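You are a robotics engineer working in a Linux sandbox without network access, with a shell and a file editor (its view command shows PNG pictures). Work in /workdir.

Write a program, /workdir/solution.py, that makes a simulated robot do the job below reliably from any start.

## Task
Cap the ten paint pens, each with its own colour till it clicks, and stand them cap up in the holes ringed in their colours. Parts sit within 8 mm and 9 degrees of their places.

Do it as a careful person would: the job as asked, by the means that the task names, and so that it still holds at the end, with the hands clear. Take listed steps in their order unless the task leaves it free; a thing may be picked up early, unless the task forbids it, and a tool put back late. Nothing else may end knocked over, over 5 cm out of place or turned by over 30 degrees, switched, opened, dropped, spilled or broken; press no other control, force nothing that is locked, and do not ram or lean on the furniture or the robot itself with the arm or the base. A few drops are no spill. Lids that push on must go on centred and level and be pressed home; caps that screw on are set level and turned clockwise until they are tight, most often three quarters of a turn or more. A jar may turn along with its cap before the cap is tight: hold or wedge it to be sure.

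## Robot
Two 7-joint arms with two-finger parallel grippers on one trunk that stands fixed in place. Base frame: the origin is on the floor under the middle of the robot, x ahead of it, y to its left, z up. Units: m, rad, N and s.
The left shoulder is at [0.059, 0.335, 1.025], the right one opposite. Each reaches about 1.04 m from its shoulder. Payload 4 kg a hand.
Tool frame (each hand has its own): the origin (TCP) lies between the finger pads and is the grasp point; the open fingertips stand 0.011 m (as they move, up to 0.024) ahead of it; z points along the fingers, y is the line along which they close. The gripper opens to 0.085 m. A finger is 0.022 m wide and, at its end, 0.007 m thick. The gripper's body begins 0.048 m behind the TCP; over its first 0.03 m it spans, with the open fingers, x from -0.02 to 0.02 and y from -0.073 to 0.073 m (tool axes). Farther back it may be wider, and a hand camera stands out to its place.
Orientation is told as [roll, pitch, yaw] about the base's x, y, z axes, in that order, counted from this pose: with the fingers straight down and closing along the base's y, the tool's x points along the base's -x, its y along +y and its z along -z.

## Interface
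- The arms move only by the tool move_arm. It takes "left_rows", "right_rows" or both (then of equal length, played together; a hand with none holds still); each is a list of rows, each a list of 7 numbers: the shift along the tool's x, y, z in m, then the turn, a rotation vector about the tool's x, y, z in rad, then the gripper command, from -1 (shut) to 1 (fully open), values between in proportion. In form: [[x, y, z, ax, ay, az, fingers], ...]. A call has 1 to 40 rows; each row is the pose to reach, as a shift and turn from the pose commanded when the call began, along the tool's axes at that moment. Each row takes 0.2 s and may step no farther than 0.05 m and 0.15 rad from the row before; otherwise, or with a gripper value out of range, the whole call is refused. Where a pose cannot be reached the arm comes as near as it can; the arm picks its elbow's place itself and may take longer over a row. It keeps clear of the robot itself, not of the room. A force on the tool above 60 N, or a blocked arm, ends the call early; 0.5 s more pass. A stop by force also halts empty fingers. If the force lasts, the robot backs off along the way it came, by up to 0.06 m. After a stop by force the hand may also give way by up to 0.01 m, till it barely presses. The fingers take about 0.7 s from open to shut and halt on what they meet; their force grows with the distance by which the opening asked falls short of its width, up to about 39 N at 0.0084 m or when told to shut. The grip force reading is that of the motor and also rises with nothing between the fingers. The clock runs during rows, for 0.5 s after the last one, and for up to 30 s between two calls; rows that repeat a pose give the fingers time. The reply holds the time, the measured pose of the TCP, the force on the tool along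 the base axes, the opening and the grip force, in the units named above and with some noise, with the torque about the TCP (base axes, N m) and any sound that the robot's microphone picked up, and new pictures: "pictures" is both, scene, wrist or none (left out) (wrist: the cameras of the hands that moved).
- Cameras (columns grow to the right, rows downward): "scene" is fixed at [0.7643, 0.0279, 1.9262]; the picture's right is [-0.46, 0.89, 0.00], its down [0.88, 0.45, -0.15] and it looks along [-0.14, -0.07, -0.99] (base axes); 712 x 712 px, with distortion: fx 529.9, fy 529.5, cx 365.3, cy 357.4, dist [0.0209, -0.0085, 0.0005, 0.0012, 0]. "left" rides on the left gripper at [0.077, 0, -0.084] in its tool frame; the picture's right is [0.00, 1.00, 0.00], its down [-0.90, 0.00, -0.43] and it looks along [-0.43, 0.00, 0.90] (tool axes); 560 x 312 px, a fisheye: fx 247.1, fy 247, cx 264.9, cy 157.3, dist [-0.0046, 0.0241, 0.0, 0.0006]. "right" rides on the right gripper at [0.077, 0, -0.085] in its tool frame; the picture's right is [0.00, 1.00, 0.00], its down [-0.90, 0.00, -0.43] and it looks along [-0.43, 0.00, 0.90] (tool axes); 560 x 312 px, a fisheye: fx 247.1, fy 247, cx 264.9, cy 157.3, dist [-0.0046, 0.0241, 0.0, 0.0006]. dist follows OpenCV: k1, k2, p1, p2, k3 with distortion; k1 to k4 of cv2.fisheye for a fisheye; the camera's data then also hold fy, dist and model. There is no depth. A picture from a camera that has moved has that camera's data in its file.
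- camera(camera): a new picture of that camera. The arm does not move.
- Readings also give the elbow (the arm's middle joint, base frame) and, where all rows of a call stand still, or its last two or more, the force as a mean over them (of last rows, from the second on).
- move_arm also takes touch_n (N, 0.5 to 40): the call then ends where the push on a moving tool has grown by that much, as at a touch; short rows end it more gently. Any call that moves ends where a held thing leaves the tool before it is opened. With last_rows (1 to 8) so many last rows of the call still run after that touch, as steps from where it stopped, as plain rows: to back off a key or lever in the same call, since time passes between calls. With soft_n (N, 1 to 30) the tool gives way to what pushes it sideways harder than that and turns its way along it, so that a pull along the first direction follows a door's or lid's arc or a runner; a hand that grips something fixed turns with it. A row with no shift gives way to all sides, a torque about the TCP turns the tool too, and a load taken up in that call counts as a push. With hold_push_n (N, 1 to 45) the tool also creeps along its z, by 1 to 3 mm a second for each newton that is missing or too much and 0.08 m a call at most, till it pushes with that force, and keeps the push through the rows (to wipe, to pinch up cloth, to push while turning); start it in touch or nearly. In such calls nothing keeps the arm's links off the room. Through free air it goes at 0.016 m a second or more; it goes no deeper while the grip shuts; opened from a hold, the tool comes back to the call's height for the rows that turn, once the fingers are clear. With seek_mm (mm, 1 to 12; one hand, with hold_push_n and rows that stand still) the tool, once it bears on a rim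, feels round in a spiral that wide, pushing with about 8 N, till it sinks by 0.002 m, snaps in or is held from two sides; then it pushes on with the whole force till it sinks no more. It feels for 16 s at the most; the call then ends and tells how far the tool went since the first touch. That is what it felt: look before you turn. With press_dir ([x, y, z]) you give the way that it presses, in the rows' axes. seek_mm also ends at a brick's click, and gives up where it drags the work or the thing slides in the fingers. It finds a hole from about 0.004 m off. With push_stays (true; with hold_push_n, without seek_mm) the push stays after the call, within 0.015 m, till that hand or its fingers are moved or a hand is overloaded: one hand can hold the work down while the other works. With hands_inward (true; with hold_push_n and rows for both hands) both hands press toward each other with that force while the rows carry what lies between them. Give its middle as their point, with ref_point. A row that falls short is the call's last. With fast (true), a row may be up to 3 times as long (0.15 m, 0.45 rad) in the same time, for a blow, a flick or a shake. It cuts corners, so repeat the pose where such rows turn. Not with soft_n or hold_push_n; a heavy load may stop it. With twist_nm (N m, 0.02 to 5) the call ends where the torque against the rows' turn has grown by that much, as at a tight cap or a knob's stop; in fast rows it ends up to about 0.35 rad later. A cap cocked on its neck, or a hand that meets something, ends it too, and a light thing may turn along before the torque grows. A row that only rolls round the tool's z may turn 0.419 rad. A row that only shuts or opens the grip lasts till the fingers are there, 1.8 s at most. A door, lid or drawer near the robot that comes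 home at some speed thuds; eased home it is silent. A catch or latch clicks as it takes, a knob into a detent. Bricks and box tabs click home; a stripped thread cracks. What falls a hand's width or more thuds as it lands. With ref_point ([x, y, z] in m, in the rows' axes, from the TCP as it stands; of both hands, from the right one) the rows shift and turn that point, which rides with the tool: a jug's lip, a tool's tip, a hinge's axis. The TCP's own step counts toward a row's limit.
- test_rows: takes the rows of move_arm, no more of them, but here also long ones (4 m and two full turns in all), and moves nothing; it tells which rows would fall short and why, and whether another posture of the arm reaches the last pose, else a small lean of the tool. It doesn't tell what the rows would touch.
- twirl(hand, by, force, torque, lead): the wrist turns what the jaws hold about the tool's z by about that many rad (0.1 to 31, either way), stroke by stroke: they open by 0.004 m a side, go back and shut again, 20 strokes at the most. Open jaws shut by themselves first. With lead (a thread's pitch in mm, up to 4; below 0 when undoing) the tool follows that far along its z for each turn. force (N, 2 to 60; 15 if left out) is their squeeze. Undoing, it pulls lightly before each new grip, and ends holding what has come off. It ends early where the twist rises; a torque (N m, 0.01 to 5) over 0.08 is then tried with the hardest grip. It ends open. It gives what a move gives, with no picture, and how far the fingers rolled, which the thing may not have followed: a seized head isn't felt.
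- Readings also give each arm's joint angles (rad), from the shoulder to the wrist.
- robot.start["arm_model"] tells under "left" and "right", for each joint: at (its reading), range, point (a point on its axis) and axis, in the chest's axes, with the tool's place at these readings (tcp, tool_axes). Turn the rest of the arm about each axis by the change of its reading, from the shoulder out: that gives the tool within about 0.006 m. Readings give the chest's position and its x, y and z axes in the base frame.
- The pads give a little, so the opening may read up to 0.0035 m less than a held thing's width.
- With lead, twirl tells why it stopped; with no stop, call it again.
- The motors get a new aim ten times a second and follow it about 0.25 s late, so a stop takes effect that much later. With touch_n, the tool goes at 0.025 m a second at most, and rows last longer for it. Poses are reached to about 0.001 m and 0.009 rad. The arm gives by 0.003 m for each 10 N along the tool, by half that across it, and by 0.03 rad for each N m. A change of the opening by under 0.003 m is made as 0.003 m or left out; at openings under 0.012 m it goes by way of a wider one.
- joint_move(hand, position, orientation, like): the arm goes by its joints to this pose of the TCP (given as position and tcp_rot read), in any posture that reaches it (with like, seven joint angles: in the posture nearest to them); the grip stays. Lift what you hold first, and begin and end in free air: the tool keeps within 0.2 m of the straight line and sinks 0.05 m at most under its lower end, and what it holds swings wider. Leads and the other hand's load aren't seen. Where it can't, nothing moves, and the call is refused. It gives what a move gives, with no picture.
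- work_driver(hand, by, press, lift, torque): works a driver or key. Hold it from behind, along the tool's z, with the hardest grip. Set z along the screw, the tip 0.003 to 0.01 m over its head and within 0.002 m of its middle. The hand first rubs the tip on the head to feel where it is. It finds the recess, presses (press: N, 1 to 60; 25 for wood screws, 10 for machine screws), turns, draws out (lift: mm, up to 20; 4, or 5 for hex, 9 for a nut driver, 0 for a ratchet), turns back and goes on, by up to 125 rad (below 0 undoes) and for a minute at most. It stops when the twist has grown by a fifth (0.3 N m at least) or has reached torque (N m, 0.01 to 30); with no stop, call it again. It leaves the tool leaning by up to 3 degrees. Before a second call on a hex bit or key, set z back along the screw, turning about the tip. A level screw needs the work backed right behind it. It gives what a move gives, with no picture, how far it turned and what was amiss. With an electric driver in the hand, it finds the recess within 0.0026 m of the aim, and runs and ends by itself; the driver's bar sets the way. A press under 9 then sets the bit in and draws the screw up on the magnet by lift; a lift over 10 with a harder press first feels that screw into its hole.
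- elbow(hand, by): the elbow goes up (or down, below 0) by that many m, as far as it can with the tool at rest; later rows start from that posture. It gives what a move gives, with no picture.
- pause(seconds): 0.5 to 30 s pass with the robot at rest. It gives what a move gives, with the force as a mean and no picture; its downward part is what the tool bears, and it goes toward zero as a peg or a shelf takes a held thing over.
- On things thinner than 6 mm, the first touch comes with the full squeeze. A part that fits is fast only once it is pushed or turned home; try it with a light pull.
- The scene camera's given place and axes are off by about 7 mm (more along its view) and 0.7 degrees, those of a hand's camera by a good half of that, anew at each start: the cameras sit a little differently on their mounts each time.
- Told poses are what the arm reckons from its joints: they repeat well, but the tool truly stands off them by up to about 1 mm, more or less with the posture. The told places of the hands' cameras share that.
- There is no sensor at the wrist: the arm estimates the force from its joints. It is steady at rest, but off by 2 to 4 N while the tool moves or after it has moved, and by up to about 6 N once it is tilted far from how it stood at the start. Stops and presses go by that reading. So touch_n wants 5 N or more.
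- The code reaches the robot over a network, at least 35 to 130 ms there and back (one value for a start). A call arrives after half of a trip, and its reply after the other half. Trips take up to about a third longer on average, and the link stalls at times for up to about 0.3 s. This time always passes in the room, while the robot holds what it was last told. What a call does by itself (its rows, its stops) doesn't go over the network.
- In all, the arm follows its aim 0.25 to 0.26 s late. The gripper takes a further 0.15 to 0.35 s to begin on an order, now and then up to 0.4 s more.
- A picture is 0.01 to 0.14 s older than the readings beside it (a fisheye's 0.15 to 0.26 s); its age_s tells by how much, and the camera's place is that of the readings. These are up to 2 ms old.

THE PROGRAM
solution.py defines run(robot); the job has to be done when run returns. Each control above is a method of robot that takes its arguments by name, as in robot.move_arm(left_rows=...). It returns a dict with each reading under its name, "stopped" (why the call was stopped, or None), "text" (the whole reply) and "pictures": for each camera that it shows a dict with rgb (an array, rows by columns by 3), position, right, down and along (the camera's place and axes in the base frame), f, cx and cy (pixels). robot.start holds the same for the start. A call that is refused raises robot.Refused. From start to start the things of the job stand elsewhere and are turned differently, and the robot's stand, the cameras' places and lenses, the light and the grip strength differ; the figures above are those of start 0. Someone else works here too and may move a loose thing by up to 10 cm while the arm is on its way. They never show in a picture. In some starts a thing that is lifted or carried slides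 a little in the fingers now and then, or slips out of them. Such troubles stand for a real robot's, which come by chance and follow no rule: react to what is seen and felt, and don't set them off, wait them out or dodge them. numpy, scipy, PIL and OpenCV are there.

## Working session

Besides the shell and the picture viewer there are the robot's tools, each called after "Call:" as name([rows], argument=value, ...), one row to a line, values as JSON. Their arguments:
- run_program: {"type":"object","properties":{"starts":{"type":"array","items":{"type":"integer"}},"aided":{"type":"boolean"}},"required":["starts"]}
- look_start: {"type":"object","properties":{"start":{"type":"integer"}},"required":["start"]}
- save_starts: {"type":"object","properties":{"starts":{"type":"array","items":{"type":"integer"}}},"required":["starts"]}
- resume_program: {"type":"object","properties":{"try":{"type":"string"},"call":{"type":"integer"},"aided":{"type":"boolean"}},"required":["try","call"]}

Start 0 reads:
time: 0.0
left_position: [0.5101, 0.187, 1.0262]
left_tcp_rot: [0.0, 0.0, 0.0]
left_contact_force: [0.0, 0.0, 0.0]
left_torque: [0.0, 0.0, 0.0]
left_grip_width: 0.0852
left_grasp_force: 0.1
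left_joint angles: [-0.169, 0.522, -0.787, 1.386, 0.368, 1.382, 2.524]
left_elbow: [0.2621, 0.3719, 1.392]
right_position: [0.517, -0.1682, 1.0342]
right_tcp_rot: [0.0, 0.0, -0.004]
right_contact_force: [0.0, 0.0, 0.0]
right_torque: [0.0, 0.0, 0.0]
right_grip_width: 0.0852
right_grasp_force: 0.1
right_joint angles: [-0.096, 0.538, -0.747, 1.318, 0.36, 1.421, 2.506]
right_elbow: [0.27, -0.3569, 1.3881]
chest position: [0.0002, -0.0, 1.0248]
chest axes: [[1.0, -0.0002, 0.0], [0.0002, 1.0, 0.0], [0.0, 0.0, 1.0]]
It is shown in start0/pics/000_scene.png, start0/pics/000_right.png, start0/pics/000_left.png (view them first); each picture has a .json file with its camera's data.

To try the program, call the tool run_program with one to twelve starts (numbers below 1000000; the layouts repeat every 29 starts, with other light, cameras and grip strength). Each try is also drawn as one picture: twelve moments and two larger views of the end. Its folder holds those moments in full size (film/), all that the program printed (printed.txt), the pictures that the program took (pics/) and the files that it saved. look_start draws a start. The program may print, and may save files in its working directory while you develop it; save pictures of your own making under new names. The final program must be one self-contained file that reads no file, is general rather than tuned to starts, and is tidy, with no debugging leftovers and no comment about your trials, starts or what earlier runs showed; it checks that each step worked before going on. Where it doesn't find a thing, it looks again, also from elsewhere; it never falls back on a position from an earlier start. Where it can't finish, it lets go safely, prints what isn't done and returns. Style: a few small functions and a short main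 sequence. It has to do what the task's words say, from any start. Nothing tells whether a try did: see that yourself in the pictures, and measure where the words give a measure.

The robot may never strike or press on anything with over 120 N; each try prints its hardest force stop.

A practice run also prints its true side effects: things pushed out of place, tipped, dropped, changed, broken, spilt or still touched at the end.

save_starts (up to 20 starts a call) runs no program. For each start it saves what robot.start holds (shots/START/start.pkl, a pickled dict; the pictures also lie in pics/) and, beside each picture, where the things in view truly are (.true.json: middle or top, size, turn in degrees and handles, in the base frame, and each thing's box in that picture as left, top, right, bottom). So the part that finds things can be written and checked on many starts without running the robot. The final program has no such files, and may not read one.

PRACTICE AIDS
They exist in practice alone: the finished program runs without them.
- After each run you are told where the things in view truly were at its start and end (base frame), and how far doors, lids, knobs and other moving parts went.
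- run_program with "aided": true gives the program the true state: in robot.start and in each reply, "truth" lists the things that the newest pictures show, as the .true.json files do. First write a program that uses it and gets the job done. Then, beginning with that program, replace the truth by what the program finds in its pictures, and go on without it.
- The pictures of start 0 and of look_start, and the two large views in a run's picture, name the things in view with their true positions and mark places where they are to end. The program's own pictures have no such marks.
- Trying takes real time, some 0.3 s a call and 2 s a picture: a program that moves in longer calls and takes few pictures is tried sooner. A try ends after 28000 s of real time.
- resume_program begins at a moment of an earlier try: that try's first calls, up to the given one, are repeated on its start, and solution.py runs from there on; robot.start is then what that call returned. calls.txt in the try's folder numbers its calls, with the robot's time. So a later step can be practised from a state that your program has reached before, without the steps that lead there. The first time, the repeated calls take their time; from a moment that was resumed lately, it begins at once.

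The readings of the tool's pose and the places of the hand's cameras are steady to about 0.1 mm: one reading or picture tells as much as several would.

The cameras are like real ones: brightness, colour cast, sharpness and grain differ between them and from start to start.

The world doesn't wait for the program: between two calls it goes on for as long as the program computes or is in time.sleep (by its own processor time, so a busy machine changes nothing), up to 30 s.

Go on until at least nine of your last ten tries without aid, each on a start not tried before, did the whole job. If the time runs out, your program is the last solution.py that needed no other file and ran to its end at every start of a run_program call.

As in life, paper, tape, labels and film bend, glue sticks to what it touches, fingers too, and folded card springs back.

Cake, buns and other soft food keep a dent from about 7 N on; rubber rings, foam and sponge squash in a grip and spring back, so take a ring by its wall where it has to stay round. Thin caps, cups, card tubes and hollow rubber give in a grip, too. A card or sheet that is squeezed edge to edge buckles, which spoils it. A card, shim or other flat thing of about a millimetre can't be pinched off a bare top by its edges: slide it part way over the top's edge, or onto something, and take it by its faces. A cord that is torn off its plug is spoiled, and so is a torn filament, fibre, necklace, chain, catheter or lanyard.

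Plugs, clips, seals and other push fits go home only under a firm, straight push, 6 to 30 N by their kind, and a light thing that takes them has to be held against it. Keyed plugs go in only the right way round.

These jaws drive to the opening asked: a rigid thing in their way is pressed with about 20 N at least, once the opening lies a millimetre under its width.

```bash
cd /workdir; ls -laR . | head -50; cat start0/pics/*.json; nproc; free -g; python3 -c "import cv2, numpy, scipy; print(cv2.__version__, numpy.__version__, scipy.__version__)"
```

```text
.:
total 16
drwxr-xr-x  4 agent agent 4096 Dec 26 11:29 .
drwxr-xr-x 22 root  root  4096 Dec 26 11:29 ..
drwxr-xr-x  2 agent agent 4096 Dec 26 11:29 pics
drwxr-xr-x  3 agent agent 4096 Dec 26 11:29 start0

./pics:
total 8
drwxr-xr-x 2 agent agent 4096 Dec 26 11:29 .
drwxr-xr-x 4 agent agent 4096 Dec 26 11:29 ..

./start0:
total 12
drwxr-xr-x 3 agent agent 4096 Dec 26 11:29 .
drwxr-xr-x 4 agent agent 4096 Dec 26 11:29 ..
drwxr-xr-x 2 agent agent 4096 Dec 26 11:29 pics

./start0/pics:
total 1328
drwxr-xr-x 2 agent agent   4096 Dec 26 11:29 .
drwxr-xr-x 3 agent agent   4096 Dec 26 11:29 ..
-rw-r--r-- 1 agent agent    267 Jan  1  1970 000_left.json
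-rw-r--r-- 1 agent agent 280428 Jan  1  1970 000_left.png
-rw-r--r-- 1 agent agent    269 Jan  1  1970 000_right.json
-rw-r--r-- 1 agent agent 276902 Jan  1  1970 000_right.png
-rw-r--r-- 1 agent agent    274 Jan  1  1970 000_scene.json
-rw-r--r-- 1 agent agent 777250 Jan  1  1970 000_scene.png
{"position": [0.4333, 0.1868, 1.1104], "right": [0.0021, 1.0, -0.0], "down": [0.9023, -0.0018, 0.4312], "along": [0.4312, -0.0009, -0.9023], "f": 247.1, "cx": 264.9, "cy": 157.3, "fy": 247.0, "dist": [-0.0046, 0.0241, 0.0, 0.0006], "model": "fisheye", "age_s": 0.243}{"position": [0.4406, -0.1684, 1.1181], "right": [0.0048, 1.0, 0.001], "down": [0.9028, -0.0048, 0.4301], "along": [0.4301, -0.0011, -0.9028], "f": 247.1, "cx": 264.9, "cy": 157.3, "fy": 247.0, "dist": [-0.0046, 0.0241, 0.0, 0.0006], "model": "fisheye", "age_s": 0.173}{"position": [0.7643, 0.0279, 1.9262], "right": [-0.4571, 0.8894, 0.0], "down": [0.8789, 0.4517, -0.1531], "along": [-0.1362, -0.07, -0.9882], "f": 529.9, "cx": 365.3, "cy": 357.4, "fy": 529.5, "dist": [0.0209, -0.0085, 0.0005, 0.0012, 0], "model": "radial", "age_s": 0.111}2
               total        used        free      shared  buff/cache   available
Mem:               3           0           3           0           0           3
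Swap:              0           0           0
4.12.0 2.3.5 1.16.1
```

View /workdir/start0/pics/000_scene.png

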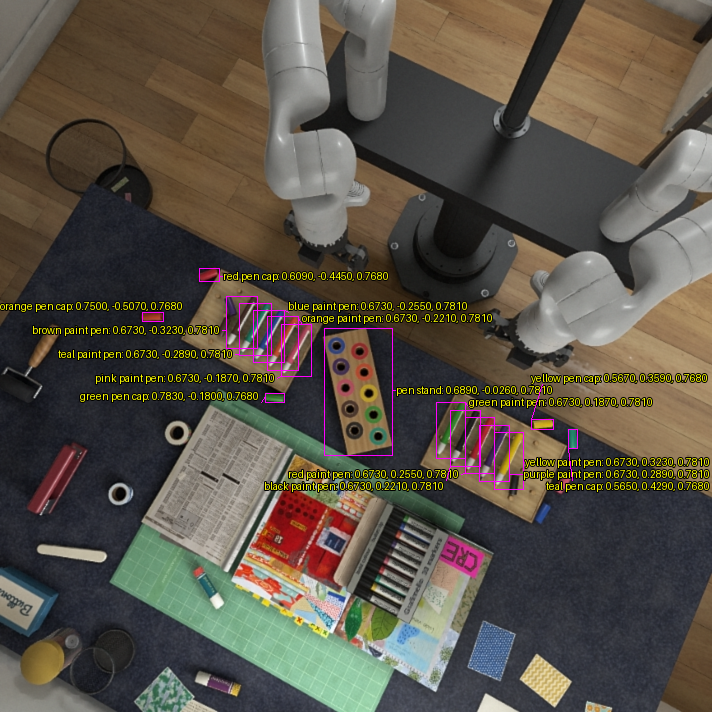

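View /workdir/start0/pics/000_right.png

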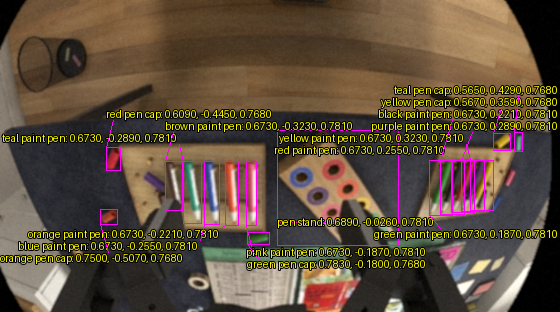

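View /workdir/start0/pics/000_left.png

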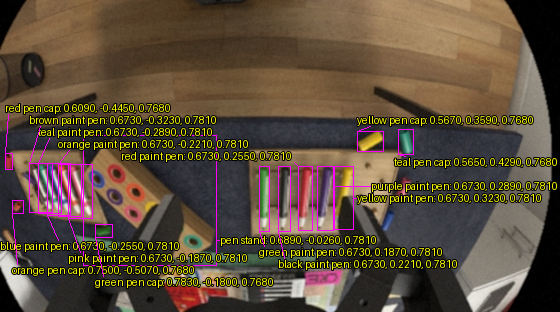

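Call:
save_starts(starts=[0,1,2,3,4,5,6,7,8,9,10,11,12,13,14])

```text
shots/0: start.pkl, pics/000_scene.true.json, pics/000_right.true.json, pics/000_left.true.json
shots/1: start.pkl, pics/000_scene.true.json, pics/000_right.true.json, pics/000_left.true.json
shots/2: start.pkl, pics/000_scene.true.json, pics/000_right.true.json, pics/000_left.true.json
shots/3: start.pkl, pics/000_scene.true.json, pics/000_right.true.json, pics/000_left.true.json
shots/4: start.pkl, pics/000_scene.true.json, pics/000_right.true.json, pics/000_left.true.json
shots/5: start.pkl, pics/000_scene.true.json, pics/000_right.true.json, pics/000_left.true.json
shots/6: start.pkl, pics/000_scene.true.json, pics/000_right.true.json, pics/000_left.true.json
shots/7: start.pkl, pics/000_scene.true.json, pics/000_right.true.json, pics/000_left.true.json
shots/8: start.pkl, pics/000_scene.true.json, pics/000_right.true.json, pics/000_left.true.json
shots/9: start.pkl, pics/000_scene.true.json, pics/000_right.true.json, pics/000_left.true.json
shots/10: start.pkl, pics/000_scene.true.json, pics/000_right.true.json, pics/000_left.true.json
shots/11: start.pkl, pics/000_scene.true.json, pics/000_right.true.json, pics/000_left.true.json
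shots/12: start.pkl, pics/000_scene.true.json, pics/000_right.true.json, pics/000_left.true.json
shots/13: start.pkl, pics/000_scene.true.json, pics/000_right.true.json, pics/000_left.true.json
shots/14: start.pkl, pics/000_scene.true.json, pics/000_right.true.json, pics/000_left.true.json
```

```bash
cd /workdir; ls -la shots/0 shots/0/pics; python3 -c "
import pickle, json
d=pickle.load(open('shots/0/start.pkl','rb'))
for k,v in d.items():
    if k=='pictures':
        for c,p in v.items(): print(c,{a:(b if a!='rgb' else b.shape) for a,b in p.items()})
    else: print(k, v)
"; cat shots/0/pics/000_scene.true.json
```

```text
shots/0:
total 2528
drwxr-xr-x  3 agent agent    4096 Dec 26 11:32 .
drwxr-xr-x 17 agent agent    4096 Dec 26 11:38 ..
drwxr-xr-x  2 agent agent    4096 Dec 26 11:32 pics
-rw-r--r--  1 agent agent 2574115 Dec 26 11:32 start.pkl

shots/0/pics:
total 1324
drwxr-xr-x 2 agent agent   4096 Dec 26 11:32 .
drwxr-xr-x 3 agent agent   4096 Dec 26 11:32 ..
-rw-r--r-- 1 agent agent    267 Jan  1  1970 000_left.json
-rw-r--r-- 1 agent agent 269686 Jan  1  1970 000_left.png
-rw-r--r-- 1 agent agent   2836 Jan  1  1970 000_left.true.json
-rw-r--r-- 1 agent agent    269 Jan  1  1970 000_right.json
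-rw-r--r-- 1 agent agent 267253 Jan  1  1970 000_right.png
-rw-r--r-- 1 agent agent   2853 Jan  1  1970 000_right.true.json
-rw-r--r-- 1 agent agent    274 Jan  1  1970 000_scene.json
-rw-r--r-- 1 agent agent 782079 Jan  1  1970 000_scene.png
-rw-r--r-- 1 agent agent   2853 Jan  1  1970 000_scene.true.json
stopped None
text time: 0.0
left_position: [0.5101, 0.187, 1.0262]
left_tcp_rot: [0.0, 0.0, 0.0]
left_contact_force: [0.0, 0.0, 0.0]
left_torque: [0.0, 0.0, 0.0]
left_grip_width: 0.0852
left_grasp_force: 0.1
left_joint angles: [-0.169, 0.522, -0.787, 1.386, 0.368, 1.382, 2.524]
left_elbow: [0.2621, 0.3719, 1.392]
right_position: [0.517, -0.1682, 1.0342]
right_tcp_rot: [0.0, 0.0, -0.004]
right_contact_force: [0.0, 0.0, 0.0]
right_torque: [0.0, 0.0, 0.0]
right_grip_width: 0.0852
right_grasp_force: 0.1
right_joint angles: [-0.096, 0.538, -0.747, 1.318, 0.36, 1.421, 2.506]
right_elbow: [0.27, -0.3569, 1.3881]
chest position: [0.0002, -0.0, 1.0248]
chest axes: [[1.0, -0.0002, 0.0], [0.0002, 1.0, 0.0], [0.0, 0.0, 1.0]]
time 0.0
left_position [0.5101, 0.187, 1.0262]
left_tcp_rot [0.0, 0.0, 0.0]
left_contact_force [0.0, 0.0, 0.0]
left_torque [0.0, 0.0, 0.0]
left_grip_width 0.0852
left_grasp_force 0.1
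left_joint angles [-0.169, 0.522, -0.787, 1.386, 0.368, 1.382, 2.524]
left_elbow [0.2621, 0.3719, 1.392]
right_position [0.517, -0.1682, 1.0342]
right_tcp_rot [0.0, 0.0, -0.004]
right_contact_force [0.0, 0.0, 0.0]
right_torque [0.0, 0.0, 0.0]
right_grip_width 0.0852
right_grasp_force 0.1
right_joint angles [-0.096, 0.538, -0.747, 1.318, 0.36, 1.421, 2.506]
right_elbow [0.27, -0.3569, 1.3881]
chest position [0.0002, -0.0, 1.0248]
chest axes [[1.0, -0.0002, 0.0], [0.0002, 1.0, 0.0], [0.0, 0.0, 1.0]]
scene {'position': array([0.7643, 0.0279, 1.9262]), 'right': array([-0.4571,  0.8894,  0.    ]), 'down': array([ 0.8789,  0.4517, -0.1531]), 'along': array([-0.1362, -0.07  , -0.9882]), 'f': 529.9, 'cx': 365.3, 'cy': 357.4, 'fy': 529.5, 'dist': array([ 0.0209, -0.0085,  0.0005,  0.0012,  0.    ]), 'model': 'radial', 'age_s': 0.111, 'rgb': (712, 712, 3)}
right {'position': array([ 0.4406, -0.1684,  1.1181]), 'right': array([0.0048, 1.    , 0.001 ]), 'down': array([ 0.9028, -0.0048,  0.4301]), 'along': array([ 0.4301, -0.0011, -0.9028]), 'f': 247.1, 'cx': 264.9, 'cy': 157.3, 'fy': 247.0, 'dist': array([-0.0046,  0.0241,  0.    ,  0.0006]), 'model': 'fisheye', 'age_s': 0.173, 'rgb': (312, 560, 3)}
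left {'position': array([0.4333, 0.1868, 1.1104]), 'right': array([ 0.0021,  1.    , -0.    ]), 'down': array([ 0.9023, -0.0018,  0.4312]), 'along': array([ 4.312e-01, -9.000e-04, -9.023e-01]), 'f': 247.1, 'cx': 264.9, 'cy': 157.3, 'fy': 247.0, 'dist': array([-0.0046,  0.0241,  0.    ,  0.0006]), 'model': 'fisheye', 'age_s': 0.243, 'rgb': (312, 560, 3)}
arm_model {'left': {'at': [-0.16895, 0.5215, -0.78732, 1.38597, 0.36774, 1.38282, 2.52322], 'range': [[-3.05433, 3.05433], [-2.19911, 2.19911], [-3.05433, 3.05433], [0.03491, 2.53073], [-3.05433, 3.05433], [-2.04204, 2.04204], [-3.05433, 3.05433]], 'point': [[0.06, 0.33, -0.1284], [0.0591, 0.3353, 0.0], [0.1613, 0.3592, 0.1824], [0.2616, 0.3717, 0.3671], [0.4252, 0.2478, 0.3305], [0.5099, 0.1873, 0.3108], [0.5099, 0.1871, 0.1433]], 'axis': [[0.0, 0.0, -1.0], [-0.1681, 0.9858, 0.0], [0.4911, 0.0838, 0.8671], [0.4869, 0.799, -0.353], [0.8003, -0.57, -0.1863], [0.5802, 0.8145, 0.0002], [0.0007, -0.0002, -1.0]], 'slides': [False, False, False, False, False, False, False], 'tcp': [0.51, 0.1871, 0.0013], 'tool_axes': [[-1.0, 0.0006, -0.0007], [0.0006, 1.0, -0.0002], [0.0007, -0.0002, -1.0]]}, 'right': {'at': [-0.09564, 0.53774, -0.74718, 1.31825, 0.35867, 1.42105, 2.50629], 'range': [[-3.05433, 3.05433], [-2.19911, 2.19911], [-3.05433, 3.05433], [0.03491, 2.53073], [-3.05433, 3.05433], [-2.04204, 2.04204], [-3.05433, 3.05433]], 'point': [[0.06, -0.33, -0.1284], [0.0595, -0.3354, 0.0], [0.1661, -0.352, 0.1807], [0.2702, -0.3573, 0.3636], [0.4331, -0.2304, 0.3347], [0.5175, -0.1684, 0.3189], [0.5173, -0.1681, 0.1515]], 'axis': [[0.0, 0.0, 1.0], [0.0955, 0.9954, 0.0], [-0.5099, 0.0489, -0.8589], [-0.5109, 0.786, 0.3481], [-0.7976, -0.5845, 0.1492], [-0.591, 0.8067, 0.001], [0.0006, -0.0008, 1.0]], 'slides': [False, False, False, False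, False, False, False], 'tcp': [0.5172, -0.168, 0.0094], 'tool_axes': [[-1.0, 0.003, 0.0006], [0.003, 1.0, 0.0008], [-0.0006, 0.0008, -1.0]]}}
{"time_s": 0.0, "things": [{"name": "pen stand", "centre": [0.689, -0.026, 0.781], "size": [0.256, 0.094, 0.042], "yaw": 40.0, "tilt": 0, "foot_top_z": [0.76, 0.802], "box": [324, 328, 392, 455]}, {"name": "red paint pen", "centre": [0.673, 0.255, 0.781], "size": [0.015, 0.015, 0.128], "yaw": -90.0, "tilt": 90, "foot_top_z": [0.773, 0.788], "box": [465, 417, 494, 473]}, {"name": "orange paint pen", "centre": [0.673, -0.221, 0.781], "size": [0.015, 0.015, 0.128], "yaw": -90.0, "tilt": 90, "foot_top_z": [0.773, 0.788], "box": [267, 316, 298, 370]}, {"name": "yellow paint pen", "centre": [0.673, 0.323, 0.781], "size": [0.015, 0.015, 0.128], "yaw": -90.0, "tilt": 90, "foot_top_z": [0.773, 0.788], "box": [494, 432, 523, 489]}, {"name": "green paint pen", "centre": [0.673, 0.187, 0.781], "size": [0.015, 0.015, 0.128], "yaw": -90.0, "tilt": 90, "foot_top_z": [0.773, 0.788], "box": [436, 402, 465, 458]}, {"name": "teal paint pen", "centre": [0.673, -0.289, 0.781], "size": [0.015, 0.015, 0.128], "yaw": -90.0, "tilt": 90, "foot_top_z": [0.773, 0.788], "box": [239, 303, 271, 355]}, {"name": "blue paint pen", "centre": [0.673, -0.255, 0.781], "size": [0.015, 0.015, 0.128], "yaw": -90.0, "tilt": 90, "foot_top_z": [0.773, 0.788], "box": [253, 310, 284, 362]}, {"name": "purple paint pen", "centre": [0.673, 0.289, 0.781], "size": [0.015, 0.015, 0.128], "yaw": -90.0, "tilt": 90, "foot_top_z": [0.773, 0.788], "box": [479, 425, 509, 481]}, {"name": "pink paint pen", "centre": [0.673, -0.187, 0.781], "size": [0.015, 0.015, 0.128], "yaw": -90.0, "tilt": 90, "foot_top_z": [0.773, 0.788], "box": [281, 324, 311, 376]}, {"name": "brown paint pen", "centre":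 [0.673, -0.323, 0.781], "size": [0.015, 0.015, 0.128], "yaw": -90.0, "tilt": 90, "foot_top_z": [0.773, 0.788], "box": [226, 296, 257, 348]}, {"name": "black paint pen", "centre": [0.673, 0.221, 0.781], "size": [0.015, 0.015, 0.128], "yaw": -90.0, "tilt": 90, "foot_top_z": [0.773, 0.788], "box": [450, 410, 480, 466]}, {"name": "red pen cap", "centre": [0.609, -0.445, 0.768], "size": [0.017, 0.016, 0.04], "yaw": 49.0, "tilt": 90, "foot_top_z": [0.757, 0.779], "box": [199, 268, 219, 281]}, {"name": "orange pen cap", "centre": [0.75, -0.507, 0.768], "size": [0.017, 0.016, 0.04], "yaw": 29.0, "tilt": 90, "foot_top_z": [0.76, 0.776], "box": [142, 312, 163, 321]}, {"name": "yellow pen cap", "centre": [0.567, 0.359, 0.768], "size": [0.017, 0.016, 0.04], "yaw": -147.0, "tilt": 90, "foot_top_z": [0.76, 0.776], "box": [531, 419, 553, 429]}, {"name": "green pen cap", "centre": [0.783, -0.18, 0.768], "size": [0.017, 0.016, 0.04], "yaw": -161.0, "tilt": 90, "foot_top_z": [0.757, 0.779], "box": [265, 393, 284, 402]}, {"name": "teal pen cap", "centre": [0.565, 0.429, 0.768], "size": [0.017, 0.016, 0.04], "yaw": 119.0, "tilt": 90, "foot_top_z": [0.757, 0.779], "box": [568, 429, 577, 448]}]}
```

Call:
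save_starts(starts=[15,16,17,18,19,20,21,22,23,24,25,26,27,28])

```text
shots/15: start.pkl, pics/000_scene.true.json, pics/000_right.true.json, pics/000_left.true.json
shots/16: start.pkl, pics/000_scene.true.json, pics/000_right.true.json, pics/000_left.true.json
shots/17: start.pkl, pics/000_scene.true.json, pics/000_right.true.json, pics/000_left.true.json
shots/18: start.pkl, pics/000_scene.true.json, pics/000_right.true.json, pics/000_left.true.json
shots/19: start.pkl, pics/000_scene.true.json, pics/000_right.true.json, pics/000_left.true.json
shots/20: start.pkl, pics/000_scene.true.json, pics/000_right.true.json, pics/000_left.true.json
shots/21: start.pkl, pics/000_scene.true.json, pics/000_right.true.json, pics/000_left.true.json
shots/22: start.pkl, pics/000_scene.true.json, pics/000_right.true.json, pics/000_left.true.json
shots/23: start.pkl, pics/000_scene.true.json, pics/000_right.true.json, pics/000_left.true.json
shots/24: start.pkl, pics/000_scene.true.json, pics/000_right.true.json, pics/000_left.true.json
shots/25: start.pkl, pics/000_scene.true.json, pics/000_right.true.json, pics/000_left.true.json
shots/26: start.pkl, pics/000_scene.true.json, pics/000_right.true.json, pics/000_left.true.json
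shots/27: start.pkl, pics/000_scene.true.json, pics/000_right.true.json, pics/000_left.true.json
shots/28: start.pkl, pics/000_scene.true.json, pics/000_right.true.json, pics/000_left.true.json
```

```bash
cd /workdir; mkdir -p v; python3 -c "
import cv2
im=cv2.imread('shots/0/pics/000_scene.png')
c=im[230:560,110:620]
cv2.imwrite('v/a.png',cv2.resize(c,None,fx=3,fy=3,interpolation=cv2.INTER_CUBIC))
im=cv2.imread('shots/0/pics/000_left.png')
cv2.imwrite('v/b.png',cv2.resize(im,None,fx=3,fy=3,interpolation=cv2.INTER_CUBIC))
im=cv2.imread('shots/0/pics/000_right.png')
cv2.imwrite('v/c.png',cv2.resize(im,None,fx=3,fy=3,interpolation=cv2.INTER_CUBIC))
"
python3 -c "
import json
for s in range(29):
    T={}
    for c in ['scene','left','right']:
        for t in json.load(open(f'shots/{s}/pics/000_{c}.true.json'))['things']:
            T[t['name']]=t
    print('start',s,len(T))
    for n,t in T.items():
        if 'paint pen' in n and s>1 and not n.startswith('red'): continue
        print('  ',n,t['centre'],t['size'],t['yaw'],t['tilt'],t['foot_top_z'])
" | head -150
```

```text
start 0 16
   pen stand [0.689, -0.026, 0.781] [0.256, 0.094, 0.042] 40.0 0 [0.76, 0.802]
   red paint pen [0.673, 0.255, 0.781] [0.015, 0.015, 0.128] -90.0 90 [0.773, 0.788]
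   orange paint pen [0.673, -0.221, 0.781] [0.015, 0.015, 0.128] -90.0 90 [0.773, 0.788]
   yellow paint pen [0.673, 0.323, 0.781] [0.015, 0.015, 0.128] -90.0 90 [0.773, 0.788]
   green paint pen [0.673, 0.187, 0.781] [0.015, 0.015, 0.128] -90.0 90 [0.773, 0.788]
   teal paint pen [0.673, -0.289, 0.781] [0.015, 0.015, 0.128] -90.0 90 [0.773, 0.788]
   blue paint pen [0.673, -0.255, 0.781] [0.015, 0.015, 0.128] -90.0 90 [0.773, 0.788]
   purple paint pen [0.673, 0.289, 0.781] [0.015, 0.015, 0.128] -90.0 90 [0.773, 0.788]
   pink paint pen [0.673, -0.187, 0.781] [0.015, 0.015, 0.128] -90.0 90 [0.773, 0.788]
   brown paint pen [0.673, -0.323, 0.781] [0.015, 0.015, 0.128] -90.0 90 [0.773, 0.788]
   black paint pen [0.673, 0.221, 0.781] [0.015, 0.015, 0.128] -90.0 90 [0.773, 0.788]
   red pen cap [0.609, -0.445, 0.768] [0.017, 0.016, 0.04] 49.0 90 [0.757, 0.779]
   orange pen cap [0.75, -0.507, 0.768] [0.017, 0.016, 0.04] 29.0 90 [0.76, 0.776]
   yellow pen cap [0.567, 0.359, 0.768] [0.017, 0.016, 0.04] -147.0 90 [0.76, 0.776]
   green pen cap [0.783, -0.18, 0.768] [0.017, 0.016, 0.04] -161.0 90 [0.757, 0.779]
   teal pen cap [0.565, 0.429, 0.768] [0.017, 0.016, 0.04] 119.0 90 [0.757, 0.779]
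start 1 16
   pen stand [0.643, -0.064, 0.781] [0.256, 0.094, 0.042] -93.0 0 [0.76, 0.802]
   red paint pen [0.584, 0.174, 0.781] [0.015, 0.015, 0.128] -91.0 90 [0.773, 0.788]
   orange paint pen [0.573, -0.271, 0.781] [0.015, 0.015, 0.128] -90.0 90 [0.773, 0.788]
   yellow paint pen [0.586, 0.242, 0.781] [0.015, 0.015, 0.128] -91.0 90 [0.773, 0.788]
   green paint pen [0.583, 0.106, 0.781] [0.015, 0.015, 0.128] -91.0 90 [0.773, 0.788]
   teal paint pen [0.573, -0.339, 0.781] [0.015, 0.015, 0.128] -90.0 90 [0.773, 0.788]
   blue paint pen [0.573, -0.305, 0.781] [0.015, 0.015, 0.128] -90.0 90 [0.773, 0.788]
   purple paint pen [0.585, 0.208, 0.781] [0.015, 0.015, 0.128] -91.0 90 [0.773, 0.788]
   pink paint pen [0.573, -0.237, 0.781] [0.015, 0.015, 0.128] -90.0 90 [0.773, 0.788]
   brown paint pen [0.573, -0.373, 0.781] [0.015, 0.015, 0.128] -90.0 90 [0.773, 0.788]
   black paint pen [0.583, 0.14, 0.781] [0.015, 0.015, 0.128] -91.0 90 [0.773, 0.788]
   red pen cap [0.711, -0.443, 0.768] [0.017, 0.016, 0.04] 147.0 90 [0.76, 0.776]
   orange pen cap [0.471, -0.417, 0.768] [0.017, 0.016, 0.04] 1.0 90 [0.757, 0.779]
   yellow pen cap [0.473, 0.255, 0.768] [0.017, 0.016, 0.04] -5.0 90 [0.76, 0.776]
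   green pen cap [0.676, -0.296, 0.768] [0.017, 0.016, 0.04] 178.0 90 [0.76, 0.776]
   teal pen cap [0.636, 0.31, 0.774] [0.017, 0.016, 0.04] 124.0 90 [0.766, 0.782]
start 2 16
   pen stand [0.706, -0.013, 0.783] [0.256, 0.094, 0.042] 144.0 1 [0.76, 0.805]
   red paint pen [0.673, 0.205, 0.781] [0.015, 0.015, 0.128] -90.0 90 [0.773, 0.788]
   red pen cap [0.576, -0.332, 0.768] [0.017, 0.016, 0.04] -1.0 90 [0.757, 0.779]
   orange pen cap [0.568, -0.475, 0.768] [0.017, 0.016, 0.04] 166.0 90 [0.757, 0.779]
   yellow pen cap [0.776, 0.249, 0.768] [0.017, 0.016, 0.04] 179.0 90 [0.757, 0.779]
   green pen cap [0.749, -0.485, 0.768] [0.017, 0.016, 0.04] 93.0 90 [0.76, 0.776]
   teal pen cap [0.611, 0.313, 0.786] [0.017, 0.016, 0.04] -90.0 0 [0.766, 0.806]
start 3 16
   pen stand [0.618, -0.005, 0.783] [0.256, 0.094, 0.042] -21.0 1 [0.76, 0.805]
   red paint pen [0.551, 0.243, 0.781] [0.015, 0.015, 0.128] -90.0 90 [0.773, 0.788]
   red pen cap [0.476, -0.367, 0.768] [0.017, 0.016, 0.04] 0.0 90 [0.76, 0.776]
   orange pen cap [0.709, -0.315, 0.768] [0.017, 0.016, 0.04] -174.0 90 [0.76, 0.776]
   yellow pen cap [0.561, 0.388, 0.774] [0.017, 0.016, 0.04] -45.0 90 [0.766, 0.782]
   green pen cap [0.556, -0.36, 0.774] [0.017, 0.016, 0.04] 13.0 90 [0.766, 0.782]
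   teal pen cap [0.483, 0.433, 0.768] [0.017, 0.016, 0.04] -96.0 90 [0.76, 0.776]
start 4 16
   pen stand [0.636, -0.036, 0.781] [0.256, 0.094, 0.042] 3.0 0 [0.76, 0.802]
   red paint pen [0.604, 0.296, 0.781] [0.015, 0.015, 0.128] -90.0 90 [0.773, 0.788]
   red pen cap [0.525, -0.224, 0.768] [0.017, 0.016, 0.04] -7.0 90 [0.76, 0.776]
   orange pen cap [0.595, -0.489, 0.768] [0.017, 0.016, 0.04] -121.0 90 [0.76, 0.776]
   yellow pen cap [0.678, 0.436, 0.774] [0.017, 0.016, 0.04] -16.0 90 [0.766, 0.782]
   green pen cap [0.717, -0.366, 0.774] [0.017, 0.016, 0.04] -13.0 90 [0.766, 0.782]
   teal pen cap [0.542, 0.403, 0.786] [0.017, 0.016, 0.04] -90.0 0 [0.766, 0.806]
start 5 16
   pen stand [0.633, -0.002, 0.781] [0.256, 0.094, 0.042] -118.0 0 [0.76, 0.802]
   red paint pen [0.623, 0.255, 0.781] [0.015, 0.015, 0.128] -90.0 90 [0.773, 0.788]
   red pen cap [0.603, -0.365, 0.774] [0.017, 0.016, 0.04] -177.0 90 [0.766, 0.782]
   orange pen cap [0.648, -0.349, 0.774] [0.017, 0.016, 0.04] -152.0 90 [0.766, 0.782]
   yellow pen cap [0.625, 0.363, 0.786] [0.017, 0.016, 0.04] -90.0 0 [0.766, 0.806]
   green pen cap [0.588, -0.437, 0.768] [0.017, 0.016, 0.04] -93.0 90 [0.76, 0.776]
   teal pen cap [0.583, 0.361, 0.774] [0.017, 0.016, 0.04] -55.0 90 [0.766, 0.782]
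start 6 16
   pen stand [0.609, -0.042, 0.781] [0.256, 0.094, 0.042] -66.0 0 [0.76, 0.802]
   red paint pen [0.573, 0.205, 0.781] [0.015, 0.015, 0.128] -90.0 90 [0.773, 0.788]
   red pen cap [0.672, -0.41, 0.786] [0.017, 0.016, 0.04] -163.0 0 [0.766, 0.806]
   orange pen cap [0.622, -0.404, 0.774] [0.017, 0.016, 0.04] -86.0 90 [0.766, 0.782]
   yellow pen cap [0.511, 0.349, 0.774] [0.017, 0.016, 0.04] -73.0 90 [0.766, 0.782]
   green pen cap [0.473, -0.358, 0.768] [0.017, 0.016, 0.04] 174.0 90 [0.76, 0.776]
   teal pen cap [0.475, 0.109, 0.768] [0.017, 0.016, 0.04] 17.0 90 [0.76, 0.776]
start 7 16
   pen stand [0.697, -0.04, 0.781] [0.256, 0.094, 0.042] 99.0 0 [0.76, 0.802]
   red paint pen [0.623, 0.205, 0.781] [0.015, 0.015, 0.128] -90.0 90 [0.773, 0.788]
   red pen cap [0.512, -0.304, 0.768] [0.017, 0.016, 0.04] 176.0 90 [0.758, 0.778]
   orange pen cap [0.751, -0.488, 0.768] [0.017, 0.016, 0.04] -20.0 90 [0.76, 0.776]
   yellow pen cap [0.642, 0.353, 0.775] [0.017, 0.016, 0.04] -47.0 92 [0.766, 0.784]
   green pen cap [0.525, -0.377, 0.768] [0.017, 0.016, 0.04] -3.0 90 [0.76, 0.776]
   teal pen cap [0.524, 0.151, 0.768] [0.017, 0.016, 0.04] 5.0 90 [0.76, 0.776]
start 8 16
   pen stand [0.628, -0.065, 0.781] [0.256, 0.094, 0.042] 20.0 0 [0.76, 0.802]
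   red paint pen [0.623, 0.255, 0.781] [0.015, 0.015, 0.128] -90.0 90 [0.773, 0.788]
   red pen cap [0.561, -0.363, 0.786] [0.017, 0.016, 0.04] -90.0 0 [0.766, 0.806]
   orange pen cap [0.727, -0.319, 0.768] [0.017, 0.016, 0.04] -4.0 90 [0.76, 0.776]
   yellow pen cap [0.609, 0.409, 0.774] [0.017, 0.016, 0.04] 78.0 90 [0.766, 0.782]
   green pen cap [0.752, -0.189, 0.768] [0.017, 0.016, 0.04] 178.0 90 [0.76, 0.776]
   teal pen cap [0.526, 0.353, 0.768] [0.017, 0.016, 0.04] -1.0 90 [0.757, 0.779]
start 9 16
   pen stand [0.577, 0.053, 0.781] [0.256, 0.094, 0.042] 24.0 0 [0.76, 0.802]
   red paint pen [0.586, 0.33, 0.781] [0.015, 0.015, 0.128] -92.0 90 [0.773, 0.788]
   red pen cap [0.471, -0.216, 0.768] [0.017, 0.016, 0.04] 171.0 90 [0.76, 0.776]
   orange pen cap [0.606, -0.335, 0.768] [0.017, 0.016, 0.04] 90.0 90 [0.76, 0.776]
   yellow pen cap [0.59, 0.476, 0.774] [0.017, 0.016, 0.04] 51.0 90 [0.763, 0.785]
   green pen cap [0.474, -0.084, 0.768] [0.017, 0.016, 0.04] 174.0 90 [0.76, 0.776]
   teal pen cap [0.468, 0.397, 0.768] [0.017, 0.016, 0.04] 170.0 90 [0.76, 0.776]
start 10 16
   pen stand [0.785, 0.046, 0.781] [0.256, 0.094, 0.042] -94.0 0 [0.76, 0.802]
   red paint pen [0.723, 0.305, 0.781] [0.015, 0.015, 0.128] -90.0 90 [0.773, 0.788]
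   red pen cap [0.65, -0.287, 0.768] [0.017, 0.016, 0.04] 6.0 90 [0.757, 0.779]
   orange pen cap [0.803, -0.315, 0.774] [0.017, 0.016, 0.04] 33.0 90 [0.766, 0.782]
   yellow pen cap [0.602, 0.338, 0.768] [0.017, 0.016, 0.04] -176.0 90 [0.757, 0.779]
   green pen cap [0.626, -0.382, 0.768] [0.017, 0.016, 0.04] 176.0 90 [0.76, 0.776]
   teal pen cap [0.626, 0.51, 0.768] [0.017, 0.016, 0.04] 33.0 90 [0.76, 0.776]
start 11 16
   pen stand [0.649, 0.156, 0.782] [0.256, 0.094, 0.042] 162.0 1 [0.76, 0.805]
   red paint pen [0.623, 0.355, 0.781] [0.015, 0.015, 0.128] -90.0 90 [0.773, 0.788]
   red pen cap [0.572, -0.314, 0.774] [0.017, 0.016, 0.04] 17.0 90 [0.766, 0.782]
   orange pen cap [0.678, -0.29, 0.786] [0.017, 0.016, 0.04] -78.0 0 [0.766, 0.806]
   yellow pen cap [0.743, 0.447, 0.768] [0.017, 0.016, 0.04] 163.0 90 [0.76, 0.776]
   green pen cap [0.605, -0.432, 0.768] [0.017, 0.016, 0.04] 10.0 90 [0.76, 0.776]
   teal pen cap [0.561, 0.504, 0.774] [0.017, 0.016, 0.04] -104.0 90 [0.766, 0.782]
start 12 16
   pen stand [0.655, 0.076, 0.783] [0.256, 0.094, 0.042] -175.0 1 [0.76, 0.805]
   red paint pen [0.623, 0.285, 0.781] [0.015, 0.015, 0.128] -90.0 90 [0.773, 0.788]
   red pen cap [0.577, -0.399, 0.768] [0.017, 0.016, 0.04] -100.0 90 [0.758, 0.778]
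   orange pen cap [0.724, -0.271, 0.768] [0.017, 0.016, 0.04] -179.0 90 [0.76, 0.776]
   yellow pen cap [0.635, 0.485, 0.768] [0.017, 0.016, 0.04] 117.0 90 [0.76, 0.776]
   green pen cap [0.625, -0.313, 0.786] [0.017, 0.016, 0.04] -90.0 0 [0.766, 0.806]
   teal pen cap [0.561, 0.393, 0.786] [0.017, 0.016, 0.04] -90.0 0 [0.766, 0.806]
start 13 16
   pen stand [0.627, 0.112, 0.781] [0.256, 0.094, 0.042] -79.0 0 [0.76, 0.802]
   red paint pen [0.573, 0.355, 0.781] [0.015, 0.015, 0.128] -90.0 90 [0.773, 0.788]
   red pen cap [0.507, -0.261, 0.774] [0.017, 0.016, 0.04] -7.0 90 [0.766, 0.782]
   orange pen cap [0.612, -0.312, 0.786] [0.017, 0.016, 0.04] -97.0 0 [0.766, 0.806]
   yellow pen cap [0.468, 0.329, 0.768] [0.017, 0.016, 0.04] -11.0 90 [0.76, 0.776]
   green pen cap [0.585, -0.272, 0.786] [0.017, 0.016, 0.04] -97.0 0 [0.766, 0.806]
   teal pen cap [0.684, 0.289, 0.768] [0.017, 0.016, 0.04] 144.0 90 [0.757, 0.779]
start 14 16
   pen stand [0.692, 0.037, 0.781] [0.256, 0.094, 0.042] -58.0 0 [0.76, 0.802]
   red paint pen [0.673, 0.305, 0.781] [0.015, 0.015, 0.128] -90.0 90 [0.773, 0.788]
   red pen cap [0.578, -0.23, 0.768] [0.017, 0.016, 0.04] -4.0 90 [0.76, 0.776]
   orange pen cap [0.751, -0.372, 0.774] [0.017, 0.016, 0.04] 40.0 90 [0.766, 0.782]
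   yellow pen cap [0.637, 0.41, 0.774] [0.017, 0.016, 0.04] 73.0 90 [0.766, 0.782]
   green pen cap [0.718, -0.333, 0.774] [0.017, 0.016, 0.04] -15.0 90 [0.766, 0.782]
   teal pen cap [0.675, 0.449, 0.774] [0.017, 0.016, 0.04] -7.0 90 [0.766, 0.782]
start 15 16
   pen stand [0.706, 0.062, 0.783] [0.256, 0.094, 0.042] 156.0 1 [0.76, 0.805]
   red paint pen [0.673, 0.305, 0.781] [0.015, 0.015, 0.128] -90.0 90 [0.773, 0.788]
   red pen cap [0.635, -0.359, 0.786] [0.017, 0.016, 0.04] 118.0 0 [0.766, 0.806]
   orange pen cap [0.746, -0.342, 0.774] [0.017, 0.016, 0.04] -25.0 90 [0.766, 0.782]
   yellow pen cap [0.568, 0.25, 0.768] [0.017, 0.016, 0.04] 14.0 90 [0.76, 0.776]
   green pen cap [0.563, -0.314, 0.768] [0.017, 0.016, 0.04] -138.0 90 [0.757, 0.779]
   teal pen cap [0.57, 0.294, 0.768] [0.017, 0.016, 0.04] 179.0 90 [0.757, 0.779]
start 16 16
   pen stand [0.692, -0.047, 0.781] [0.256, 0.094, 0.042] -168.0 0 [0.76, 0.803]
   red paint pen [0.676, 0.232, 0.781] [0.015, 0.015, 0.128] -85.0 90 [0.773, 0.788]
   red pen cap [0.566, -0.315, 0.768] [0.017, 0.016, 0.04] -2.0 90 [0.758, 0.778]Exception ignored on flushing sys.stdout:
BrokenPipeError: [Errno 32] Broken pipe
```

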